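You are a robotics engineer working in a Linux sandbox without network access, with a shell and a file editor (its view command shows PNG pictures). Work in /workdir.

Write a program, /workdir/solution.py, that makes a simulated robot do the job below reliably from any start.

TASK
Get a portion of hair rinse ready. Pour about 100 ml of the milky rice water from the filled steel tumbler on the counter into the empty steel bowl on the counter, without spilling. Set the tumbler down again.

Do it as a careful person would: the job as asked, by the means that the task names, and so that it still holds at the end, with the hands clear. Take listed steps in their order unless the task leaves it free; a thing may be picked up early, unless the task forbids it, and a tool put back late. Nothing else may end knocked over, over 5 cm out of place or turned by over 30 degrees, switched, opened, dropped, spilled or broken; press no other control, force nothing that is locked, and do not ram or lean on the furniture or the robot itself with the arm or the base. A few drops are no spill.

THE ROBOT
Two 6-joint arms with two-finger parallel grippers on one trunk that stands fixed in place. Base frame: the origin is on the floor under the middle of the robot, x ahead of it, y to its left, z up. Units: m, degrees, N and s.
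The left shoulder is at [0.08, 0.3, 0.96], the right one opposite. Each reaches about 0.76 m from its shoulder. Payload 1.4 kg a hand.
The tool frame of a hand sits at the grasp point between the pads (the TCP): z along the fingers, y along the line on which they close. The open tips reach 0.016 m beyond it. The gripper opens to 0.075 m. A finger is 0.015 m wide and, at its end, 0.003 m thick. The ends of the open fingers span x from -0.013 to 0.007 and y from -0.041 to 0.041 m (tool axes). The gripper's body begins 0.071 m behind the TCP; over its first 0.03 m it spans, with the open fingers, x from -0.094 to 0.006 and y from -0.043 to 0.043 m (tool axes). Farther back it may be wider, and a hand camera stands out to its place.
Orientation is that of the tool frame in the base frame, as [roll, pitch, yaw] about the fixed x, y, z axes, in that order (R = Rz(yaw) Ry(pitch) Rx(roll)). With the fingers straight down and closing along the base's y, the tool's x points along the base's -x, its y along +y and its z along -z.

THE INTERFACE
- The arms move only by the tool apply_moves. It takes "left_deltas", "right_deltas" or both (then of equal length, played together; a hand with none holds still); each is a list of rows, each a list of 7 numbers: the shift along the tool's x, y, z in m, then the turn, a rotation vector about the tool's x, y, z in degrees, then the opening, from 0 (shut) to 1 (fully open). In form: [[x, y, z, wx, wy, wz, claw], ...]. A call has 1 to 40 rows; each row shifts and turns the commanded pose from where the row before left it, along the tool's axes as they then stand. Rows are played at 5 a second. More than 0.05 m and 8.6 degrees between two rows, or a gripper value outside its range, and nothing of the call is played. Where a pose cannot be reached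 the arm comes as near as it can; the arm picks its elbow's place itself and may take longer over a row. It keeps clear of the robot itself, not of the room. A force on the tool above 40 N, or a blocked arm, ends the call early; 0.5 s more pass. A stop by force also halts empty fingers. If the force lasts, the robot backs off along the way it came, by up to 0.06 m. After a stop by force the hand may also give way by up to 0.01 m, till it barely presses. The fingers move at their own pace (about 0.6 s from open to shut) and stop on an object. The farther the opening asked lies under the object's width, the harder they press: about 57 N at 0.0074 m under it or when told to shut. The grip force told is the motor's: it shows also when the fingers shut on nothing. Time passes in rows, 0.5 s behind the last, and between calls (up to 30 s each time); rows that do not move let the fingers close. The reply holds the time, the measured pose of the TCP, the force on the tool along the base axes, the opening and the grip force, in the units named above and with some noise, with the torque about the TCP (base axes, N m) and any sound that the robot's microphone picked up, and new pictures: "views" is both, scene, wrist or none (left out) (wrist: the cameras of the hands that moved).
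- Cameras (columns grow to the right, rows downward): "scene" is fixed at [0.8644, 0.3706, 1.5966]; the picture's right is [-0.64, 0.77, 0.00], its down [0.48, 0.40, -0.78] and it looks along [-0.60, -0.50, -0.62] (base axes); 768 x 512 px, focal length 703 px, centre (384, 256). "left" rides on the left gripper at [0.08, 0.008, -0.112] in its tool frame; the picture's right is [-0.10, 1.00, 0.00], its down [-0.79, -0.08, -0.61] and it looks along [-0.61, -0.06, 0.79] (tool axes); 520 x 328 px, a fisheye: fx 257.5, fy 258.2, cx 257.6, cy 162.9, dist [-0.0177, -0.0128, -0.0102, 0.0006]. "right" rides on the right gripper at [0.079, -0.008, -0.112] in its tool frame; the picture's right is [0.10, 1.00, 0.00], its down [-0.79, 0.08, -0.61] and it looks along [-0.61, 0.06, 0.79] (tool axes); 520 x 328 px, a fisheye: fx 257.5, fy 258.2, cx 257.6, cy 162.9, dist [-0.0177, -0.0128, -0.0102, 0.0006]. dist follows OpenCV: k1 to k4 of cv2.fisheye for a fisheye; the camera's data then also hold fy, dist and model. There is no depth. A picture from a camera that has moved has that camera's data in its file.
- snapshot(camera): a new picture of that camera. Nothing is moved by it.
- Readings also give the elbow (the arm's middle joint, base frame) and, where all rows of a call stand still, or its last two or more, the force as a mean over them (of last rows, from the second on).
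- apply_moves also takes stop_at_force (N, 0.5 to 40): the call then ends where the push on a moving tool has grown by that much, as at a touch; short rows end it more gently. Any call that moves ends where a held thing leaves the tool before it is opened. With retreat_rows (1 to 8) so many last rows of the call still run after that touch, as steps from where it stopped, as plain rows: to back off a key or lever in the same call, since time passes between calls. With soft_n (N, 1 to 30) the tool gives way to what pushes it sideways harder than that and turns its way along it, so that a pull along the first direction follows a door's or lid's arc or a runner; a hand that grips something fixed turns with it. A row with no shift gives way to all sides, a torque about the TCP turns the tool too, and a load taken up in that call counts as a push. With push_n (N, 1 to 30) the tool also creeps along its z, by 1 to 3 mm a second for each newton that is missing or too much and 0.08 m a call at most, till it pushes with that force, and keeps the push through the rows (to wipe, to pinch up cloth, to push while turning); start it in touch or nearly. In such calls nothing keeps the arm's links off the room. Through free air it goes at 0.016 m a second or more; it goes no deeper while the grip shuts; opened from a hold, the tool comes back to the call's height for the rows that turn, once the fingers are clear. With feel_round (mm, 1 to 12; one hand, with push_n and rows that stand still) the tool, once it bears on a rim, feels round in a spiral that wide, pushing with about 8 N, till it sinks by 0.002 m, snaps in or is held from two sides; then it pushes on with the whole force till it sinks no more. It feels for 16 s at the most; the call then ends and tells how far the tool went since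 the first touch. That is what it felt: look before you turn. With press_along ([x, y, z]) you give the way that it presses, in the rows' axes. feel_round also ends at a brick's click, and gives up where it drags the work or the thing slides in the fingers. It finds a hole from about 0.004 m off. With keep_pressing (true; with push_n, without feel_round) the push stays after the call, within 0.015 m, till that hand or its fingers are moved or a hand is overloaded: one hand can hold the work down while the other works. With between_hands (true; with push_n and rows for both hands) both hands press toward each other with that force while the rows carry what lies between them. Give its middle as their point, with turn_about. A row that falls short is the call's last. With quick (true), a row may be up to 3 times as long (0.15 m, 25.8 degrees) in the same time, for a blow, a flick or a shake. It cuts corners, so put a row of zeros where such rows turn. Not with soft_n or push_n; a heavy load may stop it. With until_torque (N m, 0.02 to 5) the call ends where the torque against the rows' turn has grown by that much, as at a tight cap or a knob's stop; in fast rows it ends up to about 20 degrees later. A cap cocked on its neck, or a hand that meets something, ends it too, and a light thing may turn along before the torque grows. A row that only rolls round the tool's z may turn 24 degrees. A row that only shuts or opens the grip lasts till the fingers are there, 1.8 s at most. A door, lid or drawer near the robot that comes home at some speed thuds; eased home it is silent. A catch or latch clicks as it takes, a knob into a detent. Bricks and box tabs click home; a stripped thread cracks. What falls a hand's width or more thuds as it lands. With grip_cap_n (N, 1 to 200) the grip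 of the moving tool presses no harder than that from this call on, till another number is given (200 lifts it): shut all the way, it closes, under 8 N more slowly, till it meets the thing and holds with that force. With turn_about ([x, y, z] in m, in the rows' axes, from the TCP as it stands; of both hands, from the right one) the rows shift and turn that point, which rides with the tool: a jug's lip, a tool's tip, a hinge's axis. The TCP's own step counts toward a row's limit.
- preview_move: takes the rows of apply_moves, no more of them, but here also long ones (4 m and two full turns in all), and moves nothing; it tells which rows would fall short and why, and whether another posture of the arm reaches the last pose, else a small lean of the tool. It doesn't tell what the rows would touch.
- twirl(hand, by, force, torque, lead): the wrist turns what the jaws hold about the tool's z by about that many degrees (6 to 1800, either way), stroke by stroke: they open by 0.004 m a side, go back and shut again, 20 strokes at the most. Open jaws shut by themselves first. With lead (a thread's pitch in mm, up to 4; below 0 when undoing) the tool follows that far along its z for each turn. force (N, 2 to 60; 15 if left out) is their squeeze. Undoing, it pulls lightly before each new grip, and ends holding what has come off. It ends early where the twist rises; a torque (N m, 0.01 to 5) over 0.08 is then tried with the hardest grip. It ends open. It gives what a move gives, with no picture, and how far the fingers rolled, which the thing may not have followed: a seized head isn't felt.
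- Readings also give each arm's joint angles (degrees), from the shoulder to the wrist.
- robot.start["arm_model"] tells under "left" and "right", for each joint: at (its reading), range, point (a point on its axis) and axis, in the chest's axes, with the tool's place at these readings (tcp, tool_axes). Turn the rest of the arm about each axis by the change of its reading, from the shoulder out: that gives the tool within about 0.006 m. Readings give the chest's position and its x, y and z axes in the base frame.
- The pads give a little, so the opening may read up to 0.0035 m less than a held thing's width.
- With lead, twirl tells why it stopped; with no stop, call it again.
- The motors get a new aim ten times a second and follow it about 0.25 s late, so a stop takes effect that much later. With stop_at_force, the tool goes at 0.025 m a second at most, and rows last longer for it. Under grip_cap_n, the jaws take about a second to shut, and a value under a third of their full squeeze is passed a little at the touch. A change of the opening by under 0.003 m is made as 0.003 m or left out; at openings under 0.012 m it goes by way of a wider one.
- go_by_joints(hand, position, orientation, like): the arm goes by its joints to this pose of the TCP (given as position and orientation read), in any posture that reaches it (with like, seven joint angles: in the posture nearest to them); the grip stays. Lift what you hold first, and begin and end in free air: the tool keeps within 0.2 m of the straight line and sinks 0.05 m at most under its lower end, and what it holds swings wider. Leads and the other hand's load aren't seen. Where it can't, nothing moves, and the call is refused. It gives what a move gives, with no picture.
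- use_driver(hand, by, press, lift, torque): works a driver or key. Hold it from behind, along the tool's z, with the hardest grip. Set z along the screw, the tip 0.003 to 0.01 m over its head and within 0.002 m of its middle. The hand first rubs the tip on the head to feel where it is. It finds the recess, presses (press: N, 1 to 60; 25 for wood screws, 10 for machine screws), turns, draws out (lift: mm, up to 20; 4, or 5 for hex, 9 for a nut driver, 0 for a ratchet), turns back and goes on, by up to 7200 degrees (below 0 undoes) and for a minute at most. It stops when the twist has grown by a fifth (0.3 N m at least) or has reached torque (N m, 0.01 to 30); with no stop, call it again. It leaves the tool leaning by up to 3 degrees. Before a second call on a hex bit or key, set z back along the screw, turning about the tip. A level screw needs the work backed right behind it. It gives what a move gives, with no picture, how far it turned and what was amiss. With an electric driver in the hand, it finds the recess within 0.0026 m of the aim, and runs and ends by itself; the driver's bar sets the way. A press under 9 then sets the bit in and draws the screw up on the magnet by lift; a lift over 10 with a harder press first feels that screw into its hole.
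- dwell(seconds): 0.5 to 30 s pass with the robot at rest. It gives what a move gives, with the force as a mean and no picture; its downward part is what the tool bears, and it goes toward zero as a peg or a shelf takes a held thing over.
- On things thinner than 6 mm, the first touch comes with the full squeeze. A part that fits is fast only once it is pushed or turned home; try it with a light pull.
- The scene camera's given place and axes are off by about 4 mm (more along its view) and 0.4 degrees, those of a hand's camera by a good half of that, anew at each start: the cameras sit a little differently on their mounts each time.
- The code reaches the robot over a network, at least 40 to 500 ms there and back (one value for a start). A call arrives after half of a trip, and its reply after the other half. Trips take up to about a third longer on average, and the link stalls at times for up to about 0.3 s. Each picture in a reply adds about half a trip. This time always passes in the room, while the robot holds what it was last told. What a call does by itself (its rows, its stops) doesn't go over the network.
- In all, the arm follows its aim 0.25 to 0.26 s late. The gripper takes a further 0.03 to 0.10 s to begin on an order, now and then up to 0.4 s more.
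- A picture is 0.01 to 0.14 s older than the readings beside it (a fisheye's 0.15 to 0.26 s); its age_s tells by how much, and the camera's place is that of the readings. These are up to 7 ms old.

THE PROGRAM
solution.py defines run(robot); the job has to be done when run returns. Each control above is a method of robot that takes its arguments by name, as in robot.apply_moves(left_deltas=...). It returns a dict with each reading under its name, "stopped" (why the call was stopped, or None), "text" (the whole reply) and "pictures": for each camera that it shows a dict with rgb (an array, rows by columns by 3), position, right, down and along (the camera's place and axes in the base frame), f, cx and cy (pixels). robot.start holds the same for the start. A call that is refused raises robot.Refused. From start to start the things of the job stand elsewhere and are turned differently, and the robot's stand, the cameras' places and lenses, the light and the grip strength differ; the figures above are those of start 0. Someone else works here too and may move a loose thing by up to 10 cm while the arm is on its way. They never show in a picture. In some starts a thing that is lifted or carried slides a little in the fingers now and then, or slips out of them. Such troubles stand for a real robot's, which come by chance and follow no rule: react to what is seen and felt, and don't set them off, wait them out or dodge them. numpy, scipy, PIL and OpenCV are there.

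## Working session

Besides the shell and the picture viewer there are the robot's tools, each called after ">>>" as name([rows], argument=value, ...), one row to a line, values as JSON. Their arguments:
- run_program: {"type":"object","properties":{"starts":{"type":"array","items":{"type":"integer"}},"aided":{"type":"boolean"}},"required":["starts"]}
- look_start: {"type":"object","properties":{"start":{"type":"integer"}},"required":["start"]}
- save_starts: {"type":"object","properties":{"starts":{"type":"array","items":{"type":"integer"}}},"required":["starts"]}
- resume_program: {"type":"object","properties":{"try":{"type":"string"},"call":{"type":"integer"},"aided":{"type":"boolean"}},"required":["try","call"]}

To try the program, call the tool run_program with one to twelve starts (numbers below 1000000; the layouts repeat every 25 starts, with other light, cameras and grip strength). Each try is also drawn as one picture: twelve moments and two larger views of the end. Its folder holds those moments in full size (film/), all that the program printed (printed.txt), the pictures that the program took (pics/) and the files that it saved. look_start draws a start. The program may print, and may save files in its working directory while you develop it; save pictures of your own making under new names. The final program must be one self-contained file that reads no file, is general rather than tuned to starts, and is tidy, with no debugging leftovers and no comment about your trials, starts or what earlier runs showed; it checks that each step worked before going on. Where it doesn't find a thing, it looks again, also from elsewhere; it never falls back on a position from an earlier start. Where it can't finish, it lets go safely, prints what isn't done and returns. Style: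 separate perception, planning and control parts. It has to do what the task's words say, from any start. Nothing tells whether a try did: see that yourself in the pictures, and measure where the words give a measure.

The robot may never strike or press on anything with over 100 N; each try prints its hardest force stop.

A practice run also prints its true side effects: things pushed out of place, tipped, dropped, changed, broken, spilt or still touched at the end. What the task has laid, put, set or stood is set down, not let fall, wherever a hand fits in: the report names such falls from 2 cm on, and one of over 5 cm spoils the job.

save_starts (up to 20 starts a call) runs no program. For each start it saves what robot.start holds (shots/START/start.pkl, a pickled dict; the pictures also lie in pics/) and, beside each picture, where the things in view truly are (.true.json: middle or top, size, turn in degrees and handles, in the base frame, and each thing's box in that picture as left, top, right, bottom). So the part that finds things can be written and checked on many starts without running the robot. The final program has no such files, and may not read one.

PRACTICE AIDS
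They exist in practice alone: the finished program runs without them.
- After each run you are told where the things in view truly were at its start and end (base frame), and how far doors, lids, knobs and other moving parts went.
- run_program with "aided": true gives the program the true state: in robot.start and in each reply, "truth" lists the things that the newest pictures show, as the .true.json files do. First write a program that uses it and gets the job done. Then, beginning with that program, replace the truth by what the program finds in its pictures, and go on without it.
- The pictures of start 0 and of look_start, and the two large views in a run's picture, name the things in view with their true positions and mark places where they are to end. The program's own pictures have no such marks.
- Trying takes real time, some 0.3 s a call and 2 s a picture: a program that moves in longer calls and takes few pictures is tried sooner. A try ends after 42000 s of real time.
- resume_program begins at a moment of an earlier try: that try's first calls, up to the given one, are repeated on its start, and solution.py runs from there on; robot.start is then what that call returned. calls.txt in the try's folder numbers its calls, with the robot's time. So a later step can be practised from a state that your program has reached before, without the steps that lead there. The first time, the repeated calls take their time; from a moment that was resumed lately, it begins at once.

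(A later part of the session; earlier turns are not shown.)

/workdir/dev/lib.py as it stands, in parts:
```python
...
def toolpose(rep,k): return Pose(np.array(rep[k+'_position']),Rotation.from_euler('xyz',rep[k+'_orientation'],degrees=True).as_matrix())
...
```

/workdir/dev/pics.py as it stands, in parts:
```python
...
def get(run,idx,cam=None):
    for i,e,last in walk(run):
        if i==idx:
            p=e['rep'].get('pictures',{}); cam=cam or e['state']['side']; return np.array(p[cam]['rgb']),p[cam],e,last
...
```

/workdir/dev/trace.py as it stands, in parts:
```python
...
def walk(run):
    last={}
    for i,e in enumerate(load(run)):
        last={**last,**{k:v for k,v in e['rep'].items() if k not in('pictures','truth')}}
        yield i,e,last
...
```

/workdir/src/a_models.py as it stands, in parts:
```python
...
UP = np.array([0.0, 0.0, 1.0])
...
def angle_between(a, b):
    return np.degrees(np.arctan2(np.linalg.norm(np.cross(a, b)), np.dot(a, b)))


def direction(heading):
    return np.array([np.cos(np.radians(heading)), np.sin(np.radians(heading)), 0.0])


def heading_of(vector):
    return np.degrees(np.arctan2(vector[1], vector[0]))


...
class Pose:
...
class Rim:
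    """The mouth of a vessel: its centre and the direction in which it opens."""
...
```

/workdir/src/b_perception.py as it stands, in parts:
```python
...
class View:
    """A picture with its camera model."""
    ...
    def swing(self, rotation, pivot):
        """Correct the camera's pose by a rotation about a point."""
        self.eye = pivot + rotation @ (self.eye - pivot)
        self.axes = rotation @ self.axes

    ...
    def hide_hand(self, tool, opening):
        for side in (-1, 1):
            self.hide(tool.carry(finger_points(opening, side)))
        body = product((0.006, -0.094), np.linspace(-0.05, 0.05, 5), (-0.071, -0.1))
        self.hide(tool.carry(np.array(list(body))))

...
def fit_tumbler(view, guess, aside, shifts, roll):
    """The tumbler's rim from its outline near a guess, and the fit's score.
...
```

```bash
cd /workdir; cat src/c_planning.py
```

```text
# ======================================================================================
# Planning
# ======================================================================================

SIDES = {"right": 1, "left": -1}
JOINT_LOW = np.array([-148.0, -88.0, 2.0, -88.0, 2.0, -118.0])
JOINT_HIGH = np.array([173.0, 118.0, 175.0, 88.0, 178.0, 118.0])
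LEVEL_HAND = np.array([[0.0, 0.0, 1.0], [0.0, 1.0, 0.0], [-1.0, 0.0, 0.0]])
ENOUGH_MARGIN = 0.012
LEAST_MARGIN = 0.004
GRASP_PITCH = 28.0
GRASP_DEPTH = 0.044
STAND_OFF = 0.06
RIM_CLEARANCE = 0.016
CARRY_CLEARANCE = 0.032
CARRY_HEIGHT = 0.02


def arm_base(side):
    return np.array([0.06, -0.3 * SIDES[side], 0.96])


def reach_margin(side, position, axes):
    """Room left to full stretch or to a joint's limit (1.5 mm a degree), for stacks of poses."""
    wrist = position - 0.166 * axes[..., 2] - 0.044 * axes[..., 0] - arm_base(side)
    swing = np.arctan2(wrist[..., 1], wrist[..., 0])
    local = np.swapaxes(turn(UP, np.degrees(swing)), -1, -2) @ axes
    slope = np.arctan2(-local[..., 2, 2], local[..., 0, 2])
    upward = np.sin(slope)[..., None] * local[..., 0, :] + np.cos(slope)[..., None] * local[..., 2, :]
    out = np.hypot(wrist[..., 0], wrist[..., 1]) - 0.02 - 0.074 * np.cos(slope)
    up = wrist[..., 2] + 0.074 * np.sin(slope)
    upper, fore, stretch = 0.264, np.hypot(0.245, 0.06), np.hypot(out, up)
    bend = np.arccos(np.clip((stretch ** 2 - upper ** 2 - fore ** 2) / (2 * upper * fore), -1, 1))
    shoulder = np.arctan2(out, up) - np.arctan2(fore * np.sin(bend), upper + fore * np.cos(bend))
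    elbow = bend + np.arctan2(0.06, 0.245)
    mirror = SIDES[side]
    joints = np.degrees(np.stack([mirror * swing, shoulder, elbow, slope - shoulder - elbow + np.pi / 2,
                                  np.pi / 2 - mirror * np.arcsin(np.clip(local[..., 1, 2], -1, 1)),
                                  mirror * np.arctan2(upward[..., 1], -upward[..., 0])], -1))
    to_limits = np.minimum(joints - JOINT_LOW, JOINT_HIGH - joints).min(-1)
    return np.minimum(0.0015 * to_limits, upper + fore - stretch)


def path_margin(side, path):
    return reach_margin(side, np.array([pose.position for pose in path]),
                        np.array([pose.axes for pose in path])).min()


def hand_axes(heading, pitch, roll=0.0):
    """Tool axes for fingers that point this way; unrolled, the camera is underneath."""
    return turn(UP, heading) @ turn([0, 1, 0], pitch) @ turn([1, 0, 0], roll) @ LEVEL_HAND


def gentle_shares(start, end, speed, turn_speed):
    """Shares of the way between two poses, at 5 a second, that set out and arrive gently."""
    distance, angle = np.linalg.norm(end.position - start.position), np.linalg.norm(start.swing_to(end))
    count = max(2, int(np.ceil(7.5 * max(distance / speed, angle / turn_speed))))
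    times = np.arange(1, count + 1) / count
    return times * times * (3 - 2 * times)


def straight_path(start, end, speed=0.12, turn_speed=30.0):
    return [start.toward(end, share) for share in gentle_shares(start, end, speed, turn_speed)]


def ready_pose(side, heading):
    """High up and drawn in."""
    return Pose(arm_base(side) + 0.28 * direction(heading) + 0.14 * UP, hand_axes(heading, 60.0))


def parked_pose(side):
    return ready_pose(side, -35.0 * SIDES[side])


def free_route(side, start, end):
    """A path for the empty hand that the arm can follow and that stays above the vessels."""
    def lowest(pose):
        return pose.carry(hand_points())[:, 2].min()

    floor = min(TUMBLER.top + 0.03, lowest(start), lowest(end)) - 0.005
    least_margin = min(0.002, path_margin(side, [start]) - 0.002)
    first, last = (ready_pose(side, heading_of(pose.position - arm_base(side))) for pose in (start, end))
    hump = start.toward(end, 0.5).shifted(0.03 * UP)
    for stops in ([], [hump], [first], [last], [first, last]):
        poses = [start, *stops, end]
        path = [pose for a, b in zip(poses, poses[1:]) for pose in straight_path(a, b, 0.2, 38.0)]
        if path_margin(side, path) > least_margin and min(map(lowest, path)) > floor:
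            return path
    raise Trouble("there is no way for the hand to its next place")


def viewpoint(side, camera, target, elevation, distance):
    """A hand pose whose camera looks down on the target about so steeply, from about so far."""
    spots = np.radians([(0, 10), (0, 17), (-15, 17), (15, 17), (-28, 14), (28, 14), (-36, 8), (36, 8)])
    rays = np.c_[np.sin(spots[:, 0]) * np.cos(spots[:, 1]), -np.sin(spots[:, 1]),
                 np.cos(spots[:, 0]) * np.cos(spots[:, 1])] @ camera.axes.T
    veer, pitch, roll, spot, farther = np.array(list(product(
        (-15, 0, 15), range(10, 91, 5), range(-100, 101, 25), range(len(spots)), (0, 0.02, 0.04, 0.07, 0.11)))).T
    axes = hand_axes(heading_of(target - arm_base(side)) + veer, pitch, roll)
    sight = np.einsum("nij,nj->ni", axes, rays[spot.astype(int)])
    position = target - (distance + farther)[:, None] * sight - axes @ camera.position
    lowest = position[:, 2] + (axes[:, 2] @ hand_points().T).min(1)
    cost = (np.abs(np.degrees(np.arcsin(-sight[:, 2])) - elevation) + 120 * farther + 0.06 * np.abs(roll)
            + 0.05 * np.abs(veer) + 3 * np.abs(spots[spot.astype(int), 0]))
    cost[(reach_margin(side, position, axes) < 0.02) | (lowest < TUMBLER.top + 0.038)] = np.inf
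    best = np.argmin(cost)
    if np.isinf(cost[best]):
        raise Trouble("the camera cannot be brought to look there")
    return Pose(position[best], axes[best])


def grasp_pose(tumbler, heading):
    """From the side, with the camera between hand and counter."""
    return Pose(tumbler - GRASP_DEPTH * UP, hand_axes(heading, GRASP_PITCH))


def upright_axes(mouth, heading):
    """Tool axes that keep the tumbler upright; mouth is its rim in the tool frame."""
    axes = align(mouth.normal, UP)
    return turn(UP, heading - heading_of(axes[:, 2])) @ axes


def standing_pose(mouth, tumbler, heading):
    axes = upright_axes(mouth, heading)
    return Pose(tumbler - axes @ mouth.centre, axes)


def sighting_pose(tumbler, heading):
    """On the way to the grasp, the last pose from which the whole rim shows."""
    return Pose(tumbler + 0.065 * UP - 0.06 * direction(heading), hand_axes(heading, 40.0))


def backed_off(grasp, rise=0.0):
    return grasp.shifted(rise * UP - STAND_OFF * direction(heading_of(grasp.axes[:, 2])))


def nominal_mouth():
    grasp = grasp_pose(np.zeros(3), 0.0)
    return Rim(grasp.local(np.zeros(3)), UP @ grasp.axes)


def laden_hand_points(mouth):
    return np.vstack([tumbler_points(mouth), hand_points(0.062)])


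def at_carrying_height(pose, mouth, bowl, counter):
    """The pose raised or lowered so that the tumbler is low over the counter, but well over the bowl near it."""
    points = pose.carry(laden_hand_points(mouth))
    floor = np.interp(spacing(points, bowl) - BOWL.radius, [0.02, 0.1],
                      [bowl[2] + CARRY_CLEARANCE, counter + CARRY_HEIGHT])
    return pose.shifted(np.max(floor - points[:, 2]) * UP)


def carrying_path(start, end, mouth, bowl, counter):
    """A way at carrying height that bends toward the counter's front, away from the things at its back."""
    depths = np.array([pose.carry(mouth.centre)[0] for pose in (start, end)])
    behind = np.minimum(depths - min(*depths, bowl[0]), 0.4 * spacing(start.position, end.position))
    across = []
    for share in [0.0, *gentle_shares(start, end, 0.1, 22.0)]:
        weights = np.array([1 - share, share])
        pose = start.toward(end, share).shifted(-behind @ (weights - weights ** 3) * direction(0))
        across.append(at_carrying_height(pose, mouth, bowl, counter))
    return straight_path(start, across[0], 0.07) + across[1:] + straight_path(across[-1], end, 0.07)


def taking_weight(aim):
    """The aim that just raises the tumbler; it allows for the soft joints giving under the load."""
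    heading = heading_of(aim.axes[:, 2])
    return Pose(aim.position + 0.035 * UP + 0.006 * direction(heading), turn(direction(heading - 90), 3.0) @ aim.axes)


def bowl_clearance(points, bowl):
    return np.hypot(np.maximum(spacing(points, bowl) - BOWL.radius, 0), np.maximum(points[:, 2] - bowl[2], 0)).min()


def plan_grasp(side, tumbler, bowl):
    """The best heading from which to take or put down the tumbler, and the margin that it leaves."""
    corners = hand_points()
    hand = np.vstack([corners, (corners[:, None] + corners).reshape(-1, 3)[::3] / 2])
    options = []
    for veer in range(-60, 61, 10):
        heading = heading_of(tumbler - arm_base(side)) + veer
        grasp = grasp_pose(tumbler, heading)
        low = [grasp, grasp.toward(backed_off(grasp), 0.5), backed_off(grasp)]
        lifted = at_carrying_height(grasp, nominal_mouth(), bowl, tumbler[2] - TUMBLER.height)
        reach = path_margin(side, [*low, backed_off(grasp, 0.1), taking_weight(lifted), sighting_pose(tumbler, heading)])
        clearance = min(bowl_clearance(pose.carry(hand), bowl) for pose in low)
        margin = min(reach, clearance - 0.003, 0.03)
        options.append((margin - 0.0001 * abs(veer), margin, heading))
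    _, margin, heading = max(options)
    return heading, margin


@dataclass(frozen=True)
class Pour:
    """A way to pour: where the hand points, and how far aside from that the tumbler tips."""
    heading: float
    aside: float

    def pose(self, mouth, bowl, tilt, high=0.0):
        """The hand's pose at this tilt.

        With high at 0 the lip is as low over the bowl as is safe. While the wall is steep, the
        first liquid may run down it, so the foot is kept over the bowl too. With high at 1 the
        hand is drawn back to where its camera sees the bowl, and clears it wherever it stands.
        """
        onward = direction(self.heading + self.aside)
        tipping = turn(np.cross(UP, onward), tilt)
        axes = tipping @ upright_axes(mouth, self.heading)
        lip = axes @ mouth.centre + LIP_RADIUS * tipping @ onward
        past_middle = np.interp(tilt, [52, 68], [0.02, -0.005])
        position = bowl + past_middle * onward - lip
        points = Pose(position, axes).carry(laden_hand_points(mouth))
        outside = np.maximum(spacing(points, bowl) - BOWL.radius - 0.008, 0)
        low_lift = np.max(bowl[2] + np.maximum(RIM_CLEARANCE - outside, -0.02) - points[:, 2])
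        high_lift = bowl[2] + CARRY_CLEARANCE - points[:, 2].min()
        drawn_back = (high_lift - low_lift) * UP - 0.03 * direction(self.heading) - (0.047 + past_middle) * onward
        return Pose(position + low_lift * UP + high * drawn_back, axes)


def pour_tilts(held, keep):
    """The tilts at which to look for the bowl, to come down over it, and to stop."""
    onset = tilt_keeping(held)
    return float(np.clip(onset - 15, 0, 32)), onset - 7, tilt_keeping(keep)


def plan_pour(side, mouth, bowl, tilts, like=None):
    """The best way to pour with this arm, and the margin that it leaves.

    The tumbler tips sideways and forward, so that the stream passes in front of the fingers
    and the hand's camera sees the bowl.
    """
    options = []
    for veer, aside in product(range(-40, 41, 10), (-72, -60, -48, 48, 60, 72)):
        pour = Pour(heading_of(bowl - arm_base(side)) + veer, aside)
        poses = [pour.pose(mouth, bowl, tilt) for tilt in np.linspace(tilts[1], tilts[2] + 4, 3)]
        poses += [pour.pose(mouth, bowl, tilt, high=1) for tilt in (0.0, tilts[0])]
        margin = min(path_margin(side, poses), 0.03)
        awkward = abs(veer) + 5 * abs(abs(aside) - 60) + 10 * (aside * SIDES[side] < 0)
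        if like is not None:
            awkward += abs(pour.heading - like.heading) + abs(aside - like.aside)
        options.append((margin - 0.0001 * awkward, margin, pour))
    _, margin, pour = max(options, key=lambda option: option[0])
    return pour, margin


def plan_arms(tumbler, bowl, tilts):
    """Which arm takes the tumbler, and None if it also pours, else where it leaves it for the other."""
    grasps = {side: plan_grasp(side, tumbler, bowl)[1] for side in SIDES}
    pours = {side: plan_pour(side, nominal_mouth(), bowl, tilts)[1] for side in SIDES}
    side = max(SIDES, key=lambda each: min(grasps[each], pours[each]) - 0.01 * spacing(tumbler, arm_base(each)))
    direct = min(grasps[side], pours[side])
    taker, pourer = max(SIDES, key=grasps.get), max(SIDES, key=pours.get)
    if direct < ENOUGH_MARGIN and taker != pourer:
        onward = (bowl + (TUMBLER.height - BOWL.height) * UP - tumbler) / spacing(tumbler, bowl)
        spots = [tumbler + way * onward for way in np.arange(0, max(spacing(tumbler, bowl) - 0.15, 0.001), 0.02)]
        margins = [min(plan_grasp(each, spot, bowl)[1] for each in SIDES) for spot in spots]
        if min(max(margins), grasps[taker], pours[pourer]) > max(direct, LEAST_MARGIN):
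            return taker, spots[np.argmax(margins)]
    if direct < LEAST_MARGIN:
        raise Trouble("the vessels are out of reach")
    return side, None


def plan_setting_down(side, wanted, bowl):
    """The free place nearest to the wanted one, no nearer to the counter's edge, and the heading for it."""
    offsets = sorted(product((0, 0.03, 0.06), np.arange(-0.1, 0.101, 0.02), (0,)), key=np.linalg.norm)
    for spot in wanted + np.array(offsets):
        if spacing(spot, bowl) > BOWL.radius + TUMBLER.radius + 0.005:
            heading, margin = plan_grasp(side, spot, bowl)
            if margin > LEAST_MARGIN:
                return spot, heading
    return wanted, plan_grasp(side, wanted, bowl)[0]
```

```bash
cd /workdir; cat src/d_control.py
```

```text
# ======================================================================================
# Control
# ======================================================================================

class Arm:
    """One arm. Its poses and pictures are corrected for how far the hand truly leans from its reading."""

    def __init__(self, robot, side):
        self.robot, self.side = robot, side
        self.readings = dict(robot.start)
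        self.lean = np.eye(3)
        self.aim = self.pose
        self.claw = 1.0
        view = View(robot.start["pictures"][side])
        self.camera = Pose(self.aim.local(view.eye), self.aim.axes.T @ view.axes)

    @property
    def pose(self):
        axes = Rotation.from_euler("xyz", self.readings[f"{self.side}_orientation"], degrees=True).as_matrix()
        return Pose(np.array(self.readings[f"{self.side}_position"]), self.lean @ axes)

    @property
    def opening(self):
        return self.readings[f"{self.side}_width"]

    def relean(self, rotation):
        self.lean = rotation @ self.lean
        self.aim = Pose(self.aim.position, rotation @ self.aim.axes)

    def level_by(self, rim):
        """Take a standing vessel's rim as level; gives where its centre then lies."""
        rotation = align(rim.normal, UP)
        self.relean(rotation)
        return self.pose.position + rotation @ (rim.centre - self.pose.position)

    def as_read(self, pose):
        return Pose(pose.position, self.lean.T @ pose.axes)

    def allowing_for_lag(self, target):
        """The aim that brings the hand to the target if it trails its aim as it does now."""
        pose = self.pose
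        return Pose(target.position + self.aim.position - pose.position, self.aim.axes @ pose.axes.T @ target.axes)

    def follow(self, path, rest=2):
        """Play a path of aims, five a second, and rest at its end for so many rows."""
        aims = [self.aim, *path] + [path[-1]] * rest
        poses = [self.as_read(aim) for aim in aims]
        if path_margin(self.side, poses) < min(0.0005, path_margin(self.side, poses[:1]) - 0.002):
            raise Trouble("a move is out of the arm's reach")
        rows = np.array([[*a.local(b.position), *a.swing_to(b), self.claw]
                         for a, b in zip(poses, poses[1:])]).tolist()
        for first in range(0, len(rows), 40):
            try:
                reply = self.robot.apply_moves(**{f"{self.side}_deltas": rows[first:first + 40]})
            except self.robot.Refused as refusal:
                raise Trouble(f"a move was refused: {refusal}") from refusal
            self.readings.update(reply)
            self.aim = aims[min(first + 40, len(rows))]
            if reply["stopped"]:
                self.aim = self.pose
                raise Trouble(f"the arm was stopped: {reply['stopped']}")

    def move(self, target, speed=0.1, exact=False, rest=2):
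        """Go straight to a pose; with exact, allow for the lag."""
        aim = self.allowing_for_lag(target) if exact else target
        self.follow(straight_path(self.aim, aim, speed), rest)

    def rise_to(self, height):
        if self.pose.position[2] < height:
            self.move(self.aim.shifted((height - self.pose.position[2]) * UP), rest=0)

    def travel(self, target):
        """Go to a pose with the empty hand, above the vessels."""
        route = free_route(self.side, self.as_read(self.aim), self.as_read(target))
        self.follow([Pose(pose.position, self.lean @ pose.axes) for pose in route])

    def grip(self, claw):
        self.claw = claw
        self.follow([self.aim], rest=5)

    def look(self):
        """A picture from the hand's camera, without the hand itself."""
        view = View(self.robot.snapshot(camera=self.side)["pictures"][self.side])
        view.swing(self.lean, self.pose.position)
        view.hide_hand(self.pose, self.opening)
        return view


@dataclass
class Hold:
    """How the tumbler lies in the hand, where it was taken from and how the hand leant there."""
    mouth: Rim
    opening: float
    home: np.ndarray
    lean: np.ndarray
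    sure: bool = True


class Job:
    TOLERANCE = 10.0
    SWEEP = [(0.5, 0.1), (0.5, -0.15), (0.5, 0.3), (0.5, -0.38), (0.64, 0.1), (0.64, -0.15)]

    def __init__(self, robot):
        self.robot = robot
        self.arms = {side: Arm(robot, side) for side in SIDES}
        self.arm = None
        self.places = {}
        self.scene_sights = {}
        self.ruled_out = []
        self.hold = None
        self.held = None
        self.poured = 0.0
        self.stop_tilt = None
        self.extra_tilt = CLING_ANGLE

    # ---- the job as a whole ----

    def perform(self):
        self.places = self.read_scene(self.robot.start)
        self.scene_sights = dict(self.places)
        for side, arm in self.arms.items():
            arm.rise_to(TUMBLER.top + 0.015)
            arm.travel(parked_pose(side))
        trouble = None
        for _ in range(10):
            try:
                if self.advance():
                    self.use(None)
                    return
            except Trouble as latest:
                trouble = latest
                print(f"A step failed: {trouble}.")
                self.make_safe()
        self.use(None)
        raise trouble or Trouble("the portion stays short")

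    def advance(self):
        """Gauge the tumbler; unless the portion is complete, take it, pour and put it down."""
        for vessel in (BOWL, TUMBLER):
            if vessel not in self.places:
                self.seek(vessel)
        if self.stop_tilt is not None:
            self.gauge()
        if self.poured > PORTION - self.TOLERANCE:
            return True
        self.use(self.choose_arm()[0])
        self.inspect(BOWL, 42, 0.27)
        if self.held is None:
            self.gauge()
        else:
            self.inspect(TUMBLER, 42, 0.21)
        if self.held < 5:
            raise Trouble("the tumbler is empty")
        side, handover = self.choose_arm()
        if side != self.arm.side:
            self.use(side)
            self.inspect(TUMBLER, 42, 0.21)
        self.take()
        if handover is None:
            self.pour()
        self.put_down(handover)
        return False

    def tilts(self):
        held = 1.3 * PORTION if self.held is None else self.held
        look, low, stop = pour_tilts(held, max(held - PORTION + self.poured, 0))
        return look, low, stop + self.extra_tilt

    def choose_arm(self):
        return plan_arms(self.places[TUMBLER], self.places[BOWL], self.tilts())

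    def use(self, side):
        """Make this arm the working one, and park the other."""
        if self.arm is not None and self.arm.side != side:
            self.arm.travel(parked_pose(self.arm.side))
        self.arm = self.arms.get(side)

    def make_safe(self):
        """After trouble: the tumbler on the counter, the hand open and above the vessels."""
        for _ in range(4):
            try:
                if self.hold is not None:
                    self.put_down()
                elif self.arm is not None and self.arm.claw < 1:
                    self.arm.rise_to(TUMBLER.top + 0.06)
                    self.arm.grip(1.0)
                elif self.arm is not None and self.arm.pose.position[2] < TUMBLER.top + 0.02:
                    self.back_away()
                return
            except Trouble as trouble:
                print(f"Getting clear failed: {trouble}.")
        raise Trouble("the hand cannot get clear")

    # ---- finding and gauging ----

    def scan_scene(self):
        return self.read_scene(self.robot.snapshot(camera="scene"))

    def read_scene(self, reply):
        """Where the fixed camera shows the vessels."""
        view = View(reply["pictures"]["scene"])
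        shown = {}
        for vessel in (BOWL, TUMBLER):
            for place in scene_places(view, vessel):
                if any(other == vessel and spacing(place, sight) < 0.02 for other, sight in self.ruled_out):
                    continue
                if BOWL not in shown or not lies_within(view, place, shown[BOWL]):
                    shown[vessel] = place
                    break
        return shown

    def bowl_has_moved(self):
        """Whether the fixed camera shows the bowl at a new place, which is then noted."""
        sight = self.scan_scene().get(BOWL)
        if sight is None:
            return False
        earlier = self.scene_sights.get(BOWL, self.places[BOWL])
        self.scene_sights[BOWL] = sight
        if spacing(sight, earlier) < 0.012 or spacing(sight, self.places[BOWL]) < 0.03:
            return False
        self.places[BOWL] = sight
        return True

    def spot(self, view, vessel, near, span):
        """Find a vessel in a picture of the working hand, and note its place; gives its rim or None.

        A stretched arm hangs lower than it reads, so the rim may seem well above its true height.
        """
        for rim in find_rims(view, vessel, np.r_[near[:2], vessel.top + 0.008], span, rise=0.024, tip=6.0):
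            if vessel is BOWL or BOWL not in self.places or not lies_within(view, rim.centre, self.places[BOWL]):
                self.places[vessel] = self.arm.level_by(rim)
                return rim
        return None

    def seek(self, vessel):
        """Find a vessel anew: with the fixed camera, else with a hand's, from one place after another."""
        last = self.places.pop(vessel, None)
        for x, y in ([] if last is None else [last[:2]]) + self.SWEEP:
            shown = self.scan_scene()
            if vessel in shown:
                self.places[vessel] = self.scene_sights[vessel] = shown[vessel]
                return
            target = np.array([x, y, vessel.top])
            self.use("left" if y > 0 else "right")
            self.arm.travel(viewpoint(self.arm.side, self.arm.camera, target, 50, 0.28))
            if self.spot(self.arm.look(), vessel, target, 0.15):
                return
        self.ruled_out.clear()
        raise Trouble(f"the {vessel.name} is not to be seen standing on the counter")

    def inspect(self, vessel, elevation, distance):
        """Have a close look at a vessel from above; gives the picture and the rim in it."""
        side = self.arm.side
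        for _ in range(4):
            self.use(side)
            expected = self.places[vessel]
            target = np.r_[expected[:2], vessel.top]
            self.arm.travel(viewpoint(side, self.arm.camera, target, elevation, distance))
            view = self.arm.look()
            rim = self.spot(view, vessel, target, 0.045) or self.spot(view, vessel, target, 0.13)
            if rim is None:
                self.ruled_out.append((vessel, expected))
                self.seek(vessel)
            elif spacing(self.places[vessel], expected) < 0.035:
                return view, rim
        raise Trouble(f"the {vessel.name} does not show where it is looked for")

    def gauge(self):
        """Read the liquid line in the tumbler, and book what has gone from it in a pour."""
        after_pour = self.stop_tilt is not None
        deep_views = [(66, 0.17), (58, 0.16), (72, 0.19), (62, 0.15), (54, 0.19), (76, 0.16)]
        shallow_views = [(42, 0.21), (54, 0.17), (47, 0.16), (62, 0.17), (37, 0.18), (58, 0.21)]
        evidences = []
        for elevation, distance in deep_views if after_pour or self.poured else shallow_views:
            evidences.append(liquid_line_evidence(*self.inspect(TUMBLER, elevation, distance)))
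            depth, distinctness = liquid_depth(evidences)
            if len(evidences) >= 3 and distinctness > 1.8:
                break
        if distinctness < 1.2:
            self.ruled_out.append((TUMBLER, self.places.pop(TUMBLER)))
            raise Trouble("no liquid line shows in the tumbler")
        held = volume_under(depth)
        print(f"The tumbler holds {held:.0f} ml.")
        if after_pour:
            self.poured += max(self.held - held, 0)
            self.extra_tilt = float(np.clip(self.stop_tilt - tilt_keeping(held), -2, 6))
            self.stop_tilt = None
        self.held = held

    # ---- handling the tumbler ----

    def take(self):
        """Grasp the tumbler from the side and lift it."""
        arm = self.arm
        heading, _ = plan_grasp(arm.side, self.places[TUMBLER], self.places[BOWL])
        arm.travel(sighting_pose(self.places[TUMBLER], heading))
        if not self.spot(arm.look(), TUMBLER, self.places[TUMBLER], 0.025):
            raise Trouble("the tumbler is no longer where it was")
        if self.bowl_has_moved():
            raise Trouble("the bowl is no longer where it was")
        place = self.places[TUMBLER]
        grasp = grasp_pose(place, heading)
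        arm.follow(straight_path(arm.aim, backed_off(grasp, 0.07)) +
                   straight_path(backed_off(grasp, 0.07), backed_off(grasp, 0.008)))
        seen, score = fit_tumbler(arm.look(), Rim(place, UP), direction(heading + 90), (0.008, 0.005, 0.005), 1.0)
        if score < 0.52 or spacing(seen.centre, place) > 0.025:
            raise Trouble("the tumbler is not in front of the fingers")
        place = seen.centre
        grasp = grasp_pose(place, heading)
        for share in (0.25, 0.55, 0.8):
            arm.move(backed_off(grasp).toward(grasp, share), 0.05, exact=True, rest=0)
        arm.move(grasp, 0.05, exact=True)
        mouth = Rim(arm.pose.local(place) * [1, 0, 1], UP @ arm.pose.axes)
        arm.grip(0.0)
        if not 0.054 < arm.opening < 0.068:
            arm.grip(1.0)
            raise Trouble("the fingers missed the tumbler")
        self.hold = Hold(mouth, arm.opening, place, arm.lean)
        self.carry(straight_path(arm.aim, taking_weight(arm.aim), 0.05))

    def carry(self, path, rest=2):
        """Follow a path of aims with the tumbler, and feel whether it is still held as before."""
        try:
            self.arm.follow(path, rest)
        finally:
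            self.feel_hold()

    def carry_to(self, target, speed=0.1, rest=2):
        self.carry(straight_path(self.arm.aim, self.arm.allowing_for_lag(target), speed, 22.0), rest)

    def carry_across(self, target):
        """Take the tumbler to another part of the counter."""
        bowl = self.places[BOWL]
        counter = max(self.hold.home[2] - TUMBLER.height, bowl[2] - BOWL.height)
        path = carrying_path(self.arm.pose, target, self.hold.mouth, bowl, counter)
        self.carry([self.arm.allowing_for_lag(pose) for pose in path], rest=1)

    def feel_hold(self):
        """Notice from the opening a loss of the tumbler, or a slide.

        Where it narrows, the squeeze has driven the tapered wall up between the fingers, and the
        mouth tips away from the hand. Where it widens, the tumbler has dropped some way.
        """
        hold, opening = self.hold, self.arm.opening
        if opening < 0.045:
            self.hold = None
            if self.stop_tilt is None:
                self.held = None
            raise Trouble("the tumbler slipped from the fingers")
        narrowing = hold.opening - opening
        if narrowing < -0.0012:
            self.doubt_hold()
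        elif abs(narrowing) > 0.0005:
            centre = hold.mouth.centre + narrowing / (4 * TAPER) * hold.mouth.normal
            tipping = turn([0, 1, 0], 900 * max(narrowing, 0))
            hold.mouth = Rim(tipping @ centre, tipping @ hold.mouth.normal)
            hold.opening = opening

    def doubt_hold(self):
        if self.hold.sure:
            self.hold.sure = False
            raise Trouble("the tumbler has shifted in the fingers")

    def mouth(self):
        """The held tumbler's rim in the base frame."""
        pose = self.arm.pose
        return Rim(pose.carry(self.hold.mouth.centre), pose.axes @ self.hold.mouth.normal)

    def tilt(self):
        return angle_between(self.mouth().normal, UP)

    def look_past_tumbler(self):
        """See how the tumbler has rolled between the fingers; gives the picture without it."""
        view, pose, expected = self.arm.look(), self.arm.pose, self.mouth()
        seen, score = fit_tumbler(view, expected, pose.axes[:, 1], (0.006, 0.003, 0.008), 4.0)
        if (score < 0.48 or angle_between(seen.normal, expected.normal) > 6
                or abs((seen.centre - expected.centre) @ expected.normal) > 0.015):
            self.doubt_hold()
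        rolling = align(self.hold.mouth.normal, seen.normal @ pose.axes)
        self.hold.mouth = Rim(rolling @ self.hold.mouth.centre, rolling @ self.hold.mouth.normal)
        view.hide(tumbler_points(self.mouth()))
        return view

    def see_bowl(self, spans, levelling=False):
        """Find the bowl past the held tumbler; gives how far it is from where it was expected, or None.

        With levelling, its rim also tells how the hand leans in this posture.
        """
        view, expected, pivot = self.look_past_tumbler(), self.places[BOWL], self.arm.pose.position
        for span in spans:
            for rim in find_rims(view, BOWL, expected, span, tip=6.0 if levelling else 3.0):
                place = pivot + align(rim.normal, UP) @ (rim.centre - pivot)
                place[2] = max(place[2], self.hold.home[2] - TUMBLER.height + BOWL.height)
                self.places[BOWL] = place
                if levelling:
                    self.arm.level_by(rim)
                return spacing(place, expected)
        return None

    def pouring_pose(self, pour, tilt, high=0.0):
        return pour.pose(self.hold.mouth, self.places[BOWL], tilt, high)

    def choose_pour(self, tilts, like=None):
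        pour, margin = plan_pour(self.arm.side, self.hold.mouth, self.places[BOWL], tilts, like)
        if margin < LEAST_MARGIN:
            raise Trouble("the bowl is out of this arm's reach")
        return pour

    def approach_bowl(self, tilts):
        """Bring the tumbler over the bowl by the hand's camera, tilted short of pouring; gives the way to pour."""
        look, low, _ = tilts
        pour = self.choose_pour(tilts)
        self.carry_across(self.pouring_pose(pour, 0.0, 1.0))
        for high in (1.0, 1.0, 1.3, 1.0, 1.3):
            self.carry_to(self.pouring_pose(pour, look, high))
            offset = self.see_bowl((0.04, 0.13), levelling=True)
            if offset is None:
                self.bowl_has_moved()
            elif offset < 0.025:
                self.carry_to(self.pouring_pose(pour, min(low, look + 8), 0.7), 0.05)
                if self.see_bowl((0.02,)) is not None:
                    return pour
                self.carry_to(self.pouring_pose(pour, look, high), 0.05, rest=0)
            pour = self.choose_pour(tilts, like=pour)
        raise Trouble("the bowl does not show from the carrying hand")

    def tilt_path(self, pour, start, end, rate):
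        """Aims that tilt the tumbler over the bowl at so many degrees a second."""
        tilts = np.linspace(start, end, max(int(np.ceil(5 * abs(end - start) / rate)), 3) + 1)[1:]
        return [self.arm.allowing_for_lag(self.pouring_pose(pour, tilt)) for tilt in tilts]

    def pour(self):
        """Tilt the tumbler till it can hold no more than is to stay in it, let it drain and right it."""
        tilts = look, low, stop = self.tilts()
        pour = self.approach_bowl(tilts)
        self.carry_to(self.pouring_pose(pour, low, 0.15), 0.05, rest=0)
        self.carry_to(self.pouring_pose(pour, low), 0.03, rest=0)
        self.stop_tilt = low
        try:
            nearly = max(stop - 5, low + 2)
            self.carry(self.tilt_path(pour, low, nearly, 6.0), rest=0)
            self.carry(self.tilt_path(pour, nearly, stop, 4.0), rest=5)
            if self.tilt() < stop - 0.6:
                self.carry(self.tilt_path(pour, self.tilt(), stop, 2.0), rest=3)
            self.carry([self.arm.aim], rest=4)
        finally:
            if self.hold is not None:
                self.stop_tilt = self.tilt()
                back = self.tilt_path(pour, self.stop_tilt, min(low, self.stop_tilt - 20), 15.0)
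                self.carry([pose.shifted(min(0.004 * count, 0.018) * UP) for count, pose in enumerate(back, 1)], rest=10)
        self.carry_to(self.pouring_pose(pour, look, 1.0), 0.06)
        if self.see_bowl((0.03,)) is None and self.bowl_has_moved():
            print("The bowl was moved around the time of pouring; some of the portion may have missed it.")

    def put_down(self, wanted=None):
        """Stand the tumbler on the counter, where it came from unless told otherwise, and let go.

        An unsure hold is reckoned as one by the very rim, and is carried no farther than need be.
        """
        arm = self.arm
        arm.relean(self.hold.lean @ arm.lean.T)
        if not self.hold.sure:
            self.hold.mouth = Rim(np.zeros(3), self.hold.mouth.normal)
            if spacing(arm.pose.position, self.places[BOWL]) > 0.15:
                wanted = np.r_[arm.pose.position[:2], self.hold.home[2]]
        spot, heading = plan_setting_down(arm.side, self.hold.home if wanted is None else wanted, self.places[BOWL])
        if spacing(self.mouth().centre, spot) > 0.03:
            self.carry_across(standing_pose(self.hold.mouth, spot + 0.03 * UP, heading))
        for height in (0.025, 0.012):
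            self.carry_to(standing_pose(self.hold.mouth, spot + height * UP, heading), 0.04, rest=1)
        self.lower_onto_counter()
        self.places[TUMBLER] = self.mouth().centre
        self.hold = None
        arm.grip(1.0)
        self.back_away()

    def lower_onto_counter(self):
        """Lower the aim step by step till the hand stops following it, then ease off."""
        arm = self.arm
        heights = [arm.pose.position[2]]
        while len(heights) < 3 or heights[-3] - heights[-1] > 0.0025:
            if len(heights) > 24:
                raise Trouble("the tumbler does not meet the counter")
            self.carry([arm.aim.shifted(-step * UP) for step in (0.002, 0.004)], rest=1)
            heights.append(arm.pose.position[2])
        self.carry([arm.aim.shifted(step * UP) for step in (0.003, 0.006)], rest=0)

    def back_away(self):
        """Draw the open fingers back from the tumbler, then up."""
        arm = self.arm
        behind = backed_off(arm.aim, 0.015)
        above = behind.shifted(max(TUMBLER.top + 0.065 - behind.position[2], 0) * UP)
        arm.follow(straight_path(arm.aim, behind, 0.06) + straight_path(behind, above), rest=0)


def run(robot):
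    job = Job(robot)
    try:
        job.perform()
        print(f"Done: about {job.poured:.0f} ml are in the bowl, and the tumbler stands on the counter.")
    except Trouble as trouble:
        print(f"Not done: {trouble}. About {job.poured:.0f} ml of {PORTION:.0f} are known to be in the bowl.")
```

```bash
cd /workdir/dev; ls; cat t_pre.py; echo ------; cat t_held.py; echo -----; cat t_3.py; echo ----; cat wrap.py; echo ----; cat x_moved.py; echo ---; cat build.py; ls ../runs
```

```text
bird.py
build.py
crop_b.png
crop_t.png
crops.py
exp1.py
exp2.py
exp3.py
explib.py
feas.py
kin.py
layouts.py
lib.py
per.py
pics.py
sheet.py
sheet0.png
sheet10.png
sheet20.png
sheet30.png
t_14.py
t_14b.py
t_18.py
t_24.py
t_3.py
t_32.py
t_34.py
t_bird.py
t_bowl.py
t_bowl2.py
t_byaw.py
t_col.py
t_disp.py
t_dz.py
t_err.py
t_false.py
t_fing.py
t_g1.py
t_gauge.py
t_handle.py
t_held.py
t_held2.py
t_hold.py
t_lag.py
t_lean.py
t_plan.py
t_pre.py
t_prof.py
t_pud.py
t_pud2.py
t_rad.py
t_rel.py
t_roll.py
t_route.py
t_scene.py
t_scene2.py
t_start.py
t_sum.py
t_tilt.py
t_unwrap.py
table.py
trace.py
v.png
v0.png
v2.png
wrap.py
x_moved.py
x_scale.py
zoom.py
from pics import *
import os
ims=[]
for d in sorted(sum((glob.glob('/workdir/runs/'+a) for a in sys.argv[1:]),[])):
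    run=os.path.basename(d); o=run; L=list(walk(run))
    for n,(i,e,l) in enumerate(L):
        st=e.get('state')
        if e['kind']=='snap' and e['tag']=='take' and toolpose(l,st['side']).position[2]<.99:
            k=st['side']; P=toolpose(l,k); P=Pose(P.position,st['lean']@P.axes); pic=e['rep']['pictures'][k]
            v=View(pic); v.swing(st['lean'],P.position); v.hide_hand(P,l[k+'_width'])
            pl=st['places']['tumbler']; aside=direction(heading_of(P.axes[:,2])+90)
            seen,sc=fit_tumbler(v,Rim(pl,UP),aside,(.008,.005,.005),1.)
            o+=f' | {i}{k[0]} {sc:.2f} {((seen.centre-pl)*1000).round().astype(int)}'
            if sc<.66 or spacing(seen.centre,pl)>.018: ims.append(label(draw(np.clip(np.array(pic['rgb'])*1.8,0,255).astype(np.uint8),[(v.project(tumbler_outline(v.eye,seen.centre,seen.normal))[:,::4],(255,0,0))],1),f'{run} {i} {sc:.2f}'))
    print(o)
if ims: tile(ims[:6],2)
------
from pics import *
import os
for d in sorted(sum((glob.glob('/workdir/runs/'+a) for a in sys.argv[1:]),[])):
    run=os.path.basename(d); o=run
    for i,e,l in walk(run):
        st=e.get('state')
        if e['kind']=='snap' and e['tag'].endswith('see_bowl'):
            k=st['side']; P=toolpose(l,k); P=Pose(P.position,st['lean']@P.axes)
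            v=View(e['rep']['pictures'][k]); v.swing(st['lean'],P.position); v.hide_hand(P,l[k+'_width'])
            ex=Rim(P.carry(st['mouth'][0]),P.axes@st['mouth'][1])
            seen,sc=fit_tumbler(v,ex,P.axes[:,1],(.004,.003,.008),4.)
            ex2=Rim(ex.centre+.03*ex.normal,ex.normal); s2,sc2=fit_tumbler(v,ex2,P.axes[:,1],(.004,.003,.008),4.)
            o+=f' | {sc:.2f} ax{(seen.centre-ex.centre)@ex.normal*1000:.0f} r{angle_between(seen.normal,ex.normal):.0f} (off {sc2:.2f} ax{(s2.centre-ex2.centre)@ex.normal*1000:.0f})'
    print(o)
-----
from pics import *
ims=[]
L=list(walk('013_start3'))
for n,(i,e,l) in enumerate(L[:-1]):
    st=e.get('state')
    if i>=17 and st and 'places' in st:
        print(i,e['tag'],e['kind'],st['places'],Rotation.from_matrix(st['lean']).as_rotvec(degrees=True).round(1))
        if e['kind']=='snap' and i>=22:
            k=st['side']; P=toolpose(l,k); pic=e['rep']['pictures'][k]; v=View(pic); nx=L[n+1][1]['state']; v.swing(nx['lean'],P.position)
            ims.append(label(draw(pic['rgb'],[(v.project(circle(nx['places']['tumbler'],.036,count=24)),(255,0,0))],1),str(i)))
tile(ims,2)
----


# ---- development logging (not part of the final program) ----
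import pickle as _pickle, sys as _sys, traceback as _tb
_LOG=[]
_EXTRA=%EXTRA%
class _Proxy:
    def __init__(s,r): s._r=r; s.start=r.start; s.Refused=r.Refused; s.job=None; _LOG.append(dict(kind='start',tag='start',rep=dict(r.start)))
    def _tag(s):
        f=_sys._getframe(2); n=[]
        while f:
            if f.f_code.co_name in('bowl_has_moved','display','lower_onto_counter','use','make_safe','scan_scene','seek','inspect','gauge','take','see_bowl','approach_bowl','pour','put_down','back_away','grip'): n.append(f.f_code.co_name)
            f=f.f_back
        return '/'.join(n[::-1])
    def _state(s):
        j=s.job
        if j is None or j.arm is None: return {}
        a=j.arm; h=j.hold
        return dict(side=a.side,lean=a.lean.copy(),aim=(a.aim.position,a.aim.axes),places={k.name:v.copy() for k,v in j.places.items()},mouth=None if h is None else (h.mouth.centre,h.mouth.normal),held=j.held,poured=j.poured,stop_tilt=j.stop_tilt,extra=j.extra_tilt)
    def apply_moves(s,**kw):
        tag=s._tag(); st=s._state()
        if _EXTRA and (tag in _EXTRA): kw=dict(kw,views=_EXTRA[tag])
        rep=s._r.apply_moves(**kw); _LOG.append(dict(kind='move',tag=tag,kw=kw,rep=dict(rep),state=st)); return rep
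    def snapshot(s,**kw):
        tag=s._tag(); st=s._state(); rep=s._r.snapshot(**kw); _LOG.append(dict(kind='snap',tag=tag,kw=kw,rep=dict(rep),state=st)); return rep
_run=run; _init=Job.__init__
def _init2(self,robot):
    _init(self,robot); robot.job=self
Job.__init__=_init2
def run(robot):
    p=_Proxy(robot)
    try: _run(p)
    except Exception: _tb.print_exc(file=_sys.stdout)
    finally:
        _LOG.append(dict(kind='end',tag='end',rep={},state=p._state())); _pickle.dump(_LOG,open('log.pkl','wb'))
----

_rng=None
def _fake(job,v,what):
    global _rng
    if _rng is None: _rng=np.random.default_rng(int(abs(job.robot.start['pictures']['scene']['position'][0])*1e6))
    for _ in range(50):
        d=_rng.uniform(.05,.1)*direction(_rng.uniform(0,360)); o=TUMBLER if v is BOWL else BOWL
        if spacing(job.places[v]+d,job.places[o])>.13 and min(spacing(job.places[v]+d,arm_base(s)) for s in SIDES)<.6 and (job.places[v]+d)[0]>.38: break
    job.places[v]=job.places[v]+d
    if v in job.scene_sights: job.scene_sights[v]=job.scene_sights[v]+d
    print('FAKE',what,v.name,d.round(3))
_done=set()
def _hook(name,fn):
    orig=getattr(Job,name)
    def w(self,*a,**k):
        if name not in _done: _done.add(name); fn(self)
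        return orig(self,*a,**k)
    setattr(Job,name,w)
_hook('advance',lambda j:(_fake(j,BOWL,'start'),_fake(j,TUMBLER,'start')))
_hook('take',lambda j:_fake(j,TUMBLER,'before take'))
_hook('pour',lambda j:_fake(j,BOWL,'while carrying'))
---
import sys,glob
src=''.join(open(f).read() for f in sorted(glob.glob('/workdir/src/[a-e]_*.py')))
mode=sys.argv[1] if len(sys.argv)>1 else 'final'
if mode!='final':
    extra={'dev':'{}','pics':"{'pour':'both','take':'wrist','take/grip':'wrist','put_down':'wrist','put_down/grip':'wrist'}",'pour':"{'pour':'both'}"}[mode]
    src+=open('/workdir/dev/wrap.py').read().replace('%EXTRA%',extra)
    if len(sys.argv)>2: src+=open(sys.argv[2]).read()
open('/workdir/solution.py','w').write(src)
003_start0
003_start4
004_start4
005_start0
005_start20
005_start3
006_start0
006_start1
006_start2
007_start0
007_start5
007_start6
007_start7
007_start8
007_start9
008_start30
008_start5
008_start9
009_start5
009_start55
010_start10
010_start11
010_start12
010_start13
010_start14
010_start15
010_start16
010_start17
010_start18
010_start19
011_start11
011_start13
011_start14
011_start2
011_start21
011_start22
011_start23
011_start24
012_start11
012_start24
012_start26
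012_start27
012_start28
012_start29
012_start31
012_start32
012_start33
012_start34
012_start35
012_start36
013_start0
013_start12
013_start17
013_start3
013_start32
013_start5
```

```bash
cd /workdir/dev; cat pics.py; cat > t_pre2.py <<'EOF'
from pics import *
import os
for d in sorted(sum((glob.glob('/workdir/runs/'+a) for a in sys.argv[1:]),[])):
    run=os.path.basename(d); L=list(walk(run))
    for n,(i,e,l) in enumerate(L):
        st=e.get('state')
        if e['kind']=='snap' and e['tag']=='take' and toolpose(l,st['side']).position[2]<.99:
            k=st['side']; P=toolpose(l,k); P=Pose(P.position,st['lean']@P.axes); pic=e['rep']['pictures'][k]
            v=View(pic); v.swing(st['lean'],P.position); v.hide_hand(P,l[k+'_width'])
            pl=st['places']['tumbler']; h=heading_of(P.axes[:,2]); aside=direction(h+90); F=np.array([direction(h),aside,UP])
            o=f'{run} {i}{k[0]}'
            for sh,ro in (((.008,.005,.005),1.),((.012,.012,.007),1.5),((.010,.012,.005),1.)):
                seen,sc=fit_tumbler(v,Rim(pl,UP),aside,sh,ro)
                o+=f' | {sc:.2f} {(F@(seen.centre-pl)*1000).round().astype(int)} r{angle_between(seen.normal,UP):.1f}'
            print(o,flush=True)
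EOF
python3 t_pre2.py '011*' '012*' '013*'
```

```text
from trace import *
def get(run,idx,cam=None):
    for i,e,last in walk(run):
        if i==idx:
            p=e['rep'].get('pictures',{}); cam=cam or e['state']['side']; return np.array(p[cam]['rgb']),p[cam],e,last
def label(im,t): im=im.copy(); cv2.putText(im,t,(4,16),0,.5,(255,255,0),1); return im
def crop_at(pic,P,half,size=420):
    v=View(pic); c=v.project(np.asarray(P)); h=half*v.focal[0]/np.linalg.norm(P-v.eye)
    M=np.array([[size/2/h,0,size/2-c[0]*size/2/h],[0,size/2/h,size/2-c[1]*size/2/h]])
    return cv2.warpAffine(np.array(pic['rgb']),M,(size,size),flags=cv2.INTER_CUBIC)
011_start11 19r | 0.77 [0 0 3] r0.4 | 0.77 [0 0 3] r0.4 | 0.77 [0 0 3] r0.4
011_start11 45l | 0.78 [ 5  1 -3] r0.5 | 0.78 [ 5  1 -3] r0.5 | 0.78 [ 5  1 -3] r0.5
011_start13 18l | 0.70 [ 5 -1 -1] r1.0 | 0.70 [ 5 -1 -1] r1.0 | 0.70 [ 5 -1 -1] r1.0
011_start14 19l | 0.75 [ 0 -3  1] r0.5 | 0.75 [ 0 -3  1] r0.5 | 0.76 [ 0 -2  1] r0.2
011_start2 19r | 0.73 [ 3  1 -1] r0.2 | 0.73 [ 3  1 -1] r0.2 | 0.73 [ 3  1 -1] r0.2
011_start2 47l | 0.83 [ 2  0 -1] r0.4 | 0.83 [ 2  0 -1] r0.8 | 0.83 [ 2  0 -1] r0.4
011_start21 19l | 0.84 [ 2 -4 -2] r0.1 | 0.84 [ 2 -4 -2] r0.1 | 0.84 [ 2 -4 -2] r0.1
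011_start22 19r | 0.69 [ 4  1 -2] r0.3 | 0.69 [ 4  1 -2] r0.3 | 0.69 [ 4  1 -2] r0.3
011_start22 46l | 0.78 [ 5 -3 -4] r0.7 | 0.78 [ 5 -3 -4] r0.7 | 0.78 [ 5 -3 -4] r0.7
011_start23 19r | 0.77 [ 2 -1  0] r0.1 | 0.77 [ 2 -1  0] r0.2 | 0.77 [ 2 -1  0] r0.1
012_start11 17r | 0.79 [0 1 3] r0.3 | 0.79 [0 1 3] r0.3 | 0.79 [0 1 3] r0.3
012_start11 44l | 0.77 [ 5  1 -3] r0.7 | 0.77 [ 5  1 -3] r0.7 | 0.77 [ 5  1 -3] r0.7
012_start24 17r | 0.86 [0 0 2] r0.2 | 0.86 [0 0 2] r0.2 | 0.86 [0 0 2] r0.2
012_start26 17l | 0.79 [ 5 -4 -3] r1.1 | 0.79 [ 5 -4 -3] r1.1 | 0.79 [ 5 -4 -3] r1.1
012_start27 17r | 0.69 [ 4  1 -1] r0.7 | 0.69 [ 4  1 -1] r0.7 | 0.69 [ 4  1 -1] r0.7
012_start27 44l | 0.80 [ 2 -1 -1] r1.0 | 0.81 [ 2 -1 -1] r0.8 | 0.81 [ 2 -1 -1] r1.0
012_start28 17r | 0.73 [ 3 -2  0] r0.7 | 0.73 [ 3 -2  0] r0.7 | 0.73 [ 3 -2  0] r0.7
012_start29 20r | 0.75 [ 4  2 -1] r0.7 | 0.75 [ 4  2 -1] r0.7 | 0.75 [ 4  2 -1] r0.7
012_start31 21r | 0.71 [ 3  3 -1] r0.2 | 0.68 [ 3  3 -1] r0.2 | 0.71 [ 3  3 -1] r0.2
012_start31 47l | 0.73 [ 3  0 -1] r0.5 | 0.74 [ 3  0 -1] r0.5 | 0.73 [ 3  0 -1] r0.4
012_start32 21r | 0.76 [2 1 1] r0.2 | 0.70 [11  2  4] r2.0 | 0.76 [2 1 1] r0.2
012_start32 45l | 0.83 [10 14 -7] r1.1 | 0.83 [10 14 -7] r1.1 | 0.83 [10 14 -7] r1.1
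012_start32 55l | 0.83 [11 13 -6] r0.1 | 0.83 [11 13 -6] r0.1 | 0.83 [11 13 -6] r0.1
012_start32 65l | 0.84 [11 13 -6] r0.7 | 0.84 [11 13 -6] r0.8 | 0.84 [11 13 -6] r0.8
012_start32 75l | 0.81 [11 12 -7] r0.9 | 0.81 [11 12 -7] r0.9 | 0.81 [11 12 -7] r0.9
012_start32 85l | 0.85 [10 13 -6] r0.3 | 0.85 [10 13 -6] r0.3 | 0.85 [10 13 -6] r0.3
012_start32 95l | 0.84 [11 13 -7] r0.6 | 0.84 [11 13 -7] r0.6 | 0.84 [11 13 -7] r0.6
012_start32 105l | 0.83 [10 12 -6] r0.3 | 0.83 [10 12 -6] r0.3 | 0.83 [10 12 -6] r0.3
012_start33 17r | 0.74 [2 0 0] r0.9 | 0.73 [2 0 0] r1.1 | 0.72 [11  0  3] r0.3
012_start34 17r | 0.74 [1 1 1] r0.2 | 0.74 [1 1 1] r0.2 | 0.74 [1 1 1] r0.2
012_start35 17r | 0.67 [ 4  0 -3] r0.3 | 0.66 [ 4  2 -3] r0.7 | 0.67 [ 4  0 -3] r0.3
012_start36 17r | 0.79 [-1  0  1] r0.0 | 0.79 [-1  0  1] r0.1 | 0.79 [-1  0  1] r0.0
012_start36 45l | 0.80 [ 2 -1  0] r0.7 | 0.80 [ 2 -1  0] r0.7 | 0.80 [ 2 -1  0] r0.6
013_start0 29r | 0.75 [-1 -1  1] r0.6 | 0.75 [-1 -1  1] r0.7 | 0.75 [-1 -1  1] r0.6
013_start12 33l | 0.78 [ 1 -1  2] r0.4 | 0.78 [ 1 -1  2] r0.4 | 0.78 [ 1 -1  2] r0.4
013_start17 30r | 0.73 [ 0  2 -1] r0.8 | 0.73 [ 0  2 -1] r0.8 | 0.73 [ 0  2 -1] r0.8
013_start32 38l | 0.41 [  8  13 -10] r0.3 | 0.78 [ 25  33 -11] r1.2 | 0.76 [15 31 -9] r1.1
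013_start32 51r | 0.71 [0 2 1] r0.8 | 0.72 [0 2 1] r0.9 | 0.71 [0 2 1] r0.8
013_start32 75l | 0.81 [11 14 -7] r0.6 | 0.81 [11 14 -7] r0.7 | 0.81 [11 14 -7] r0.6
013_start32 85l | 0.82 [11 12 -7] r0.9 | 0.81 [11 12 -7] r0.9 | 0.82 [11 12 -7] r0.9
013_start5 29r | 0.78 [ 6 -1 -3] r0.3 | 0.78 [ 6 -1 -3] r0.3 | 0.78 [ 6 -1 -3] r0.3
```

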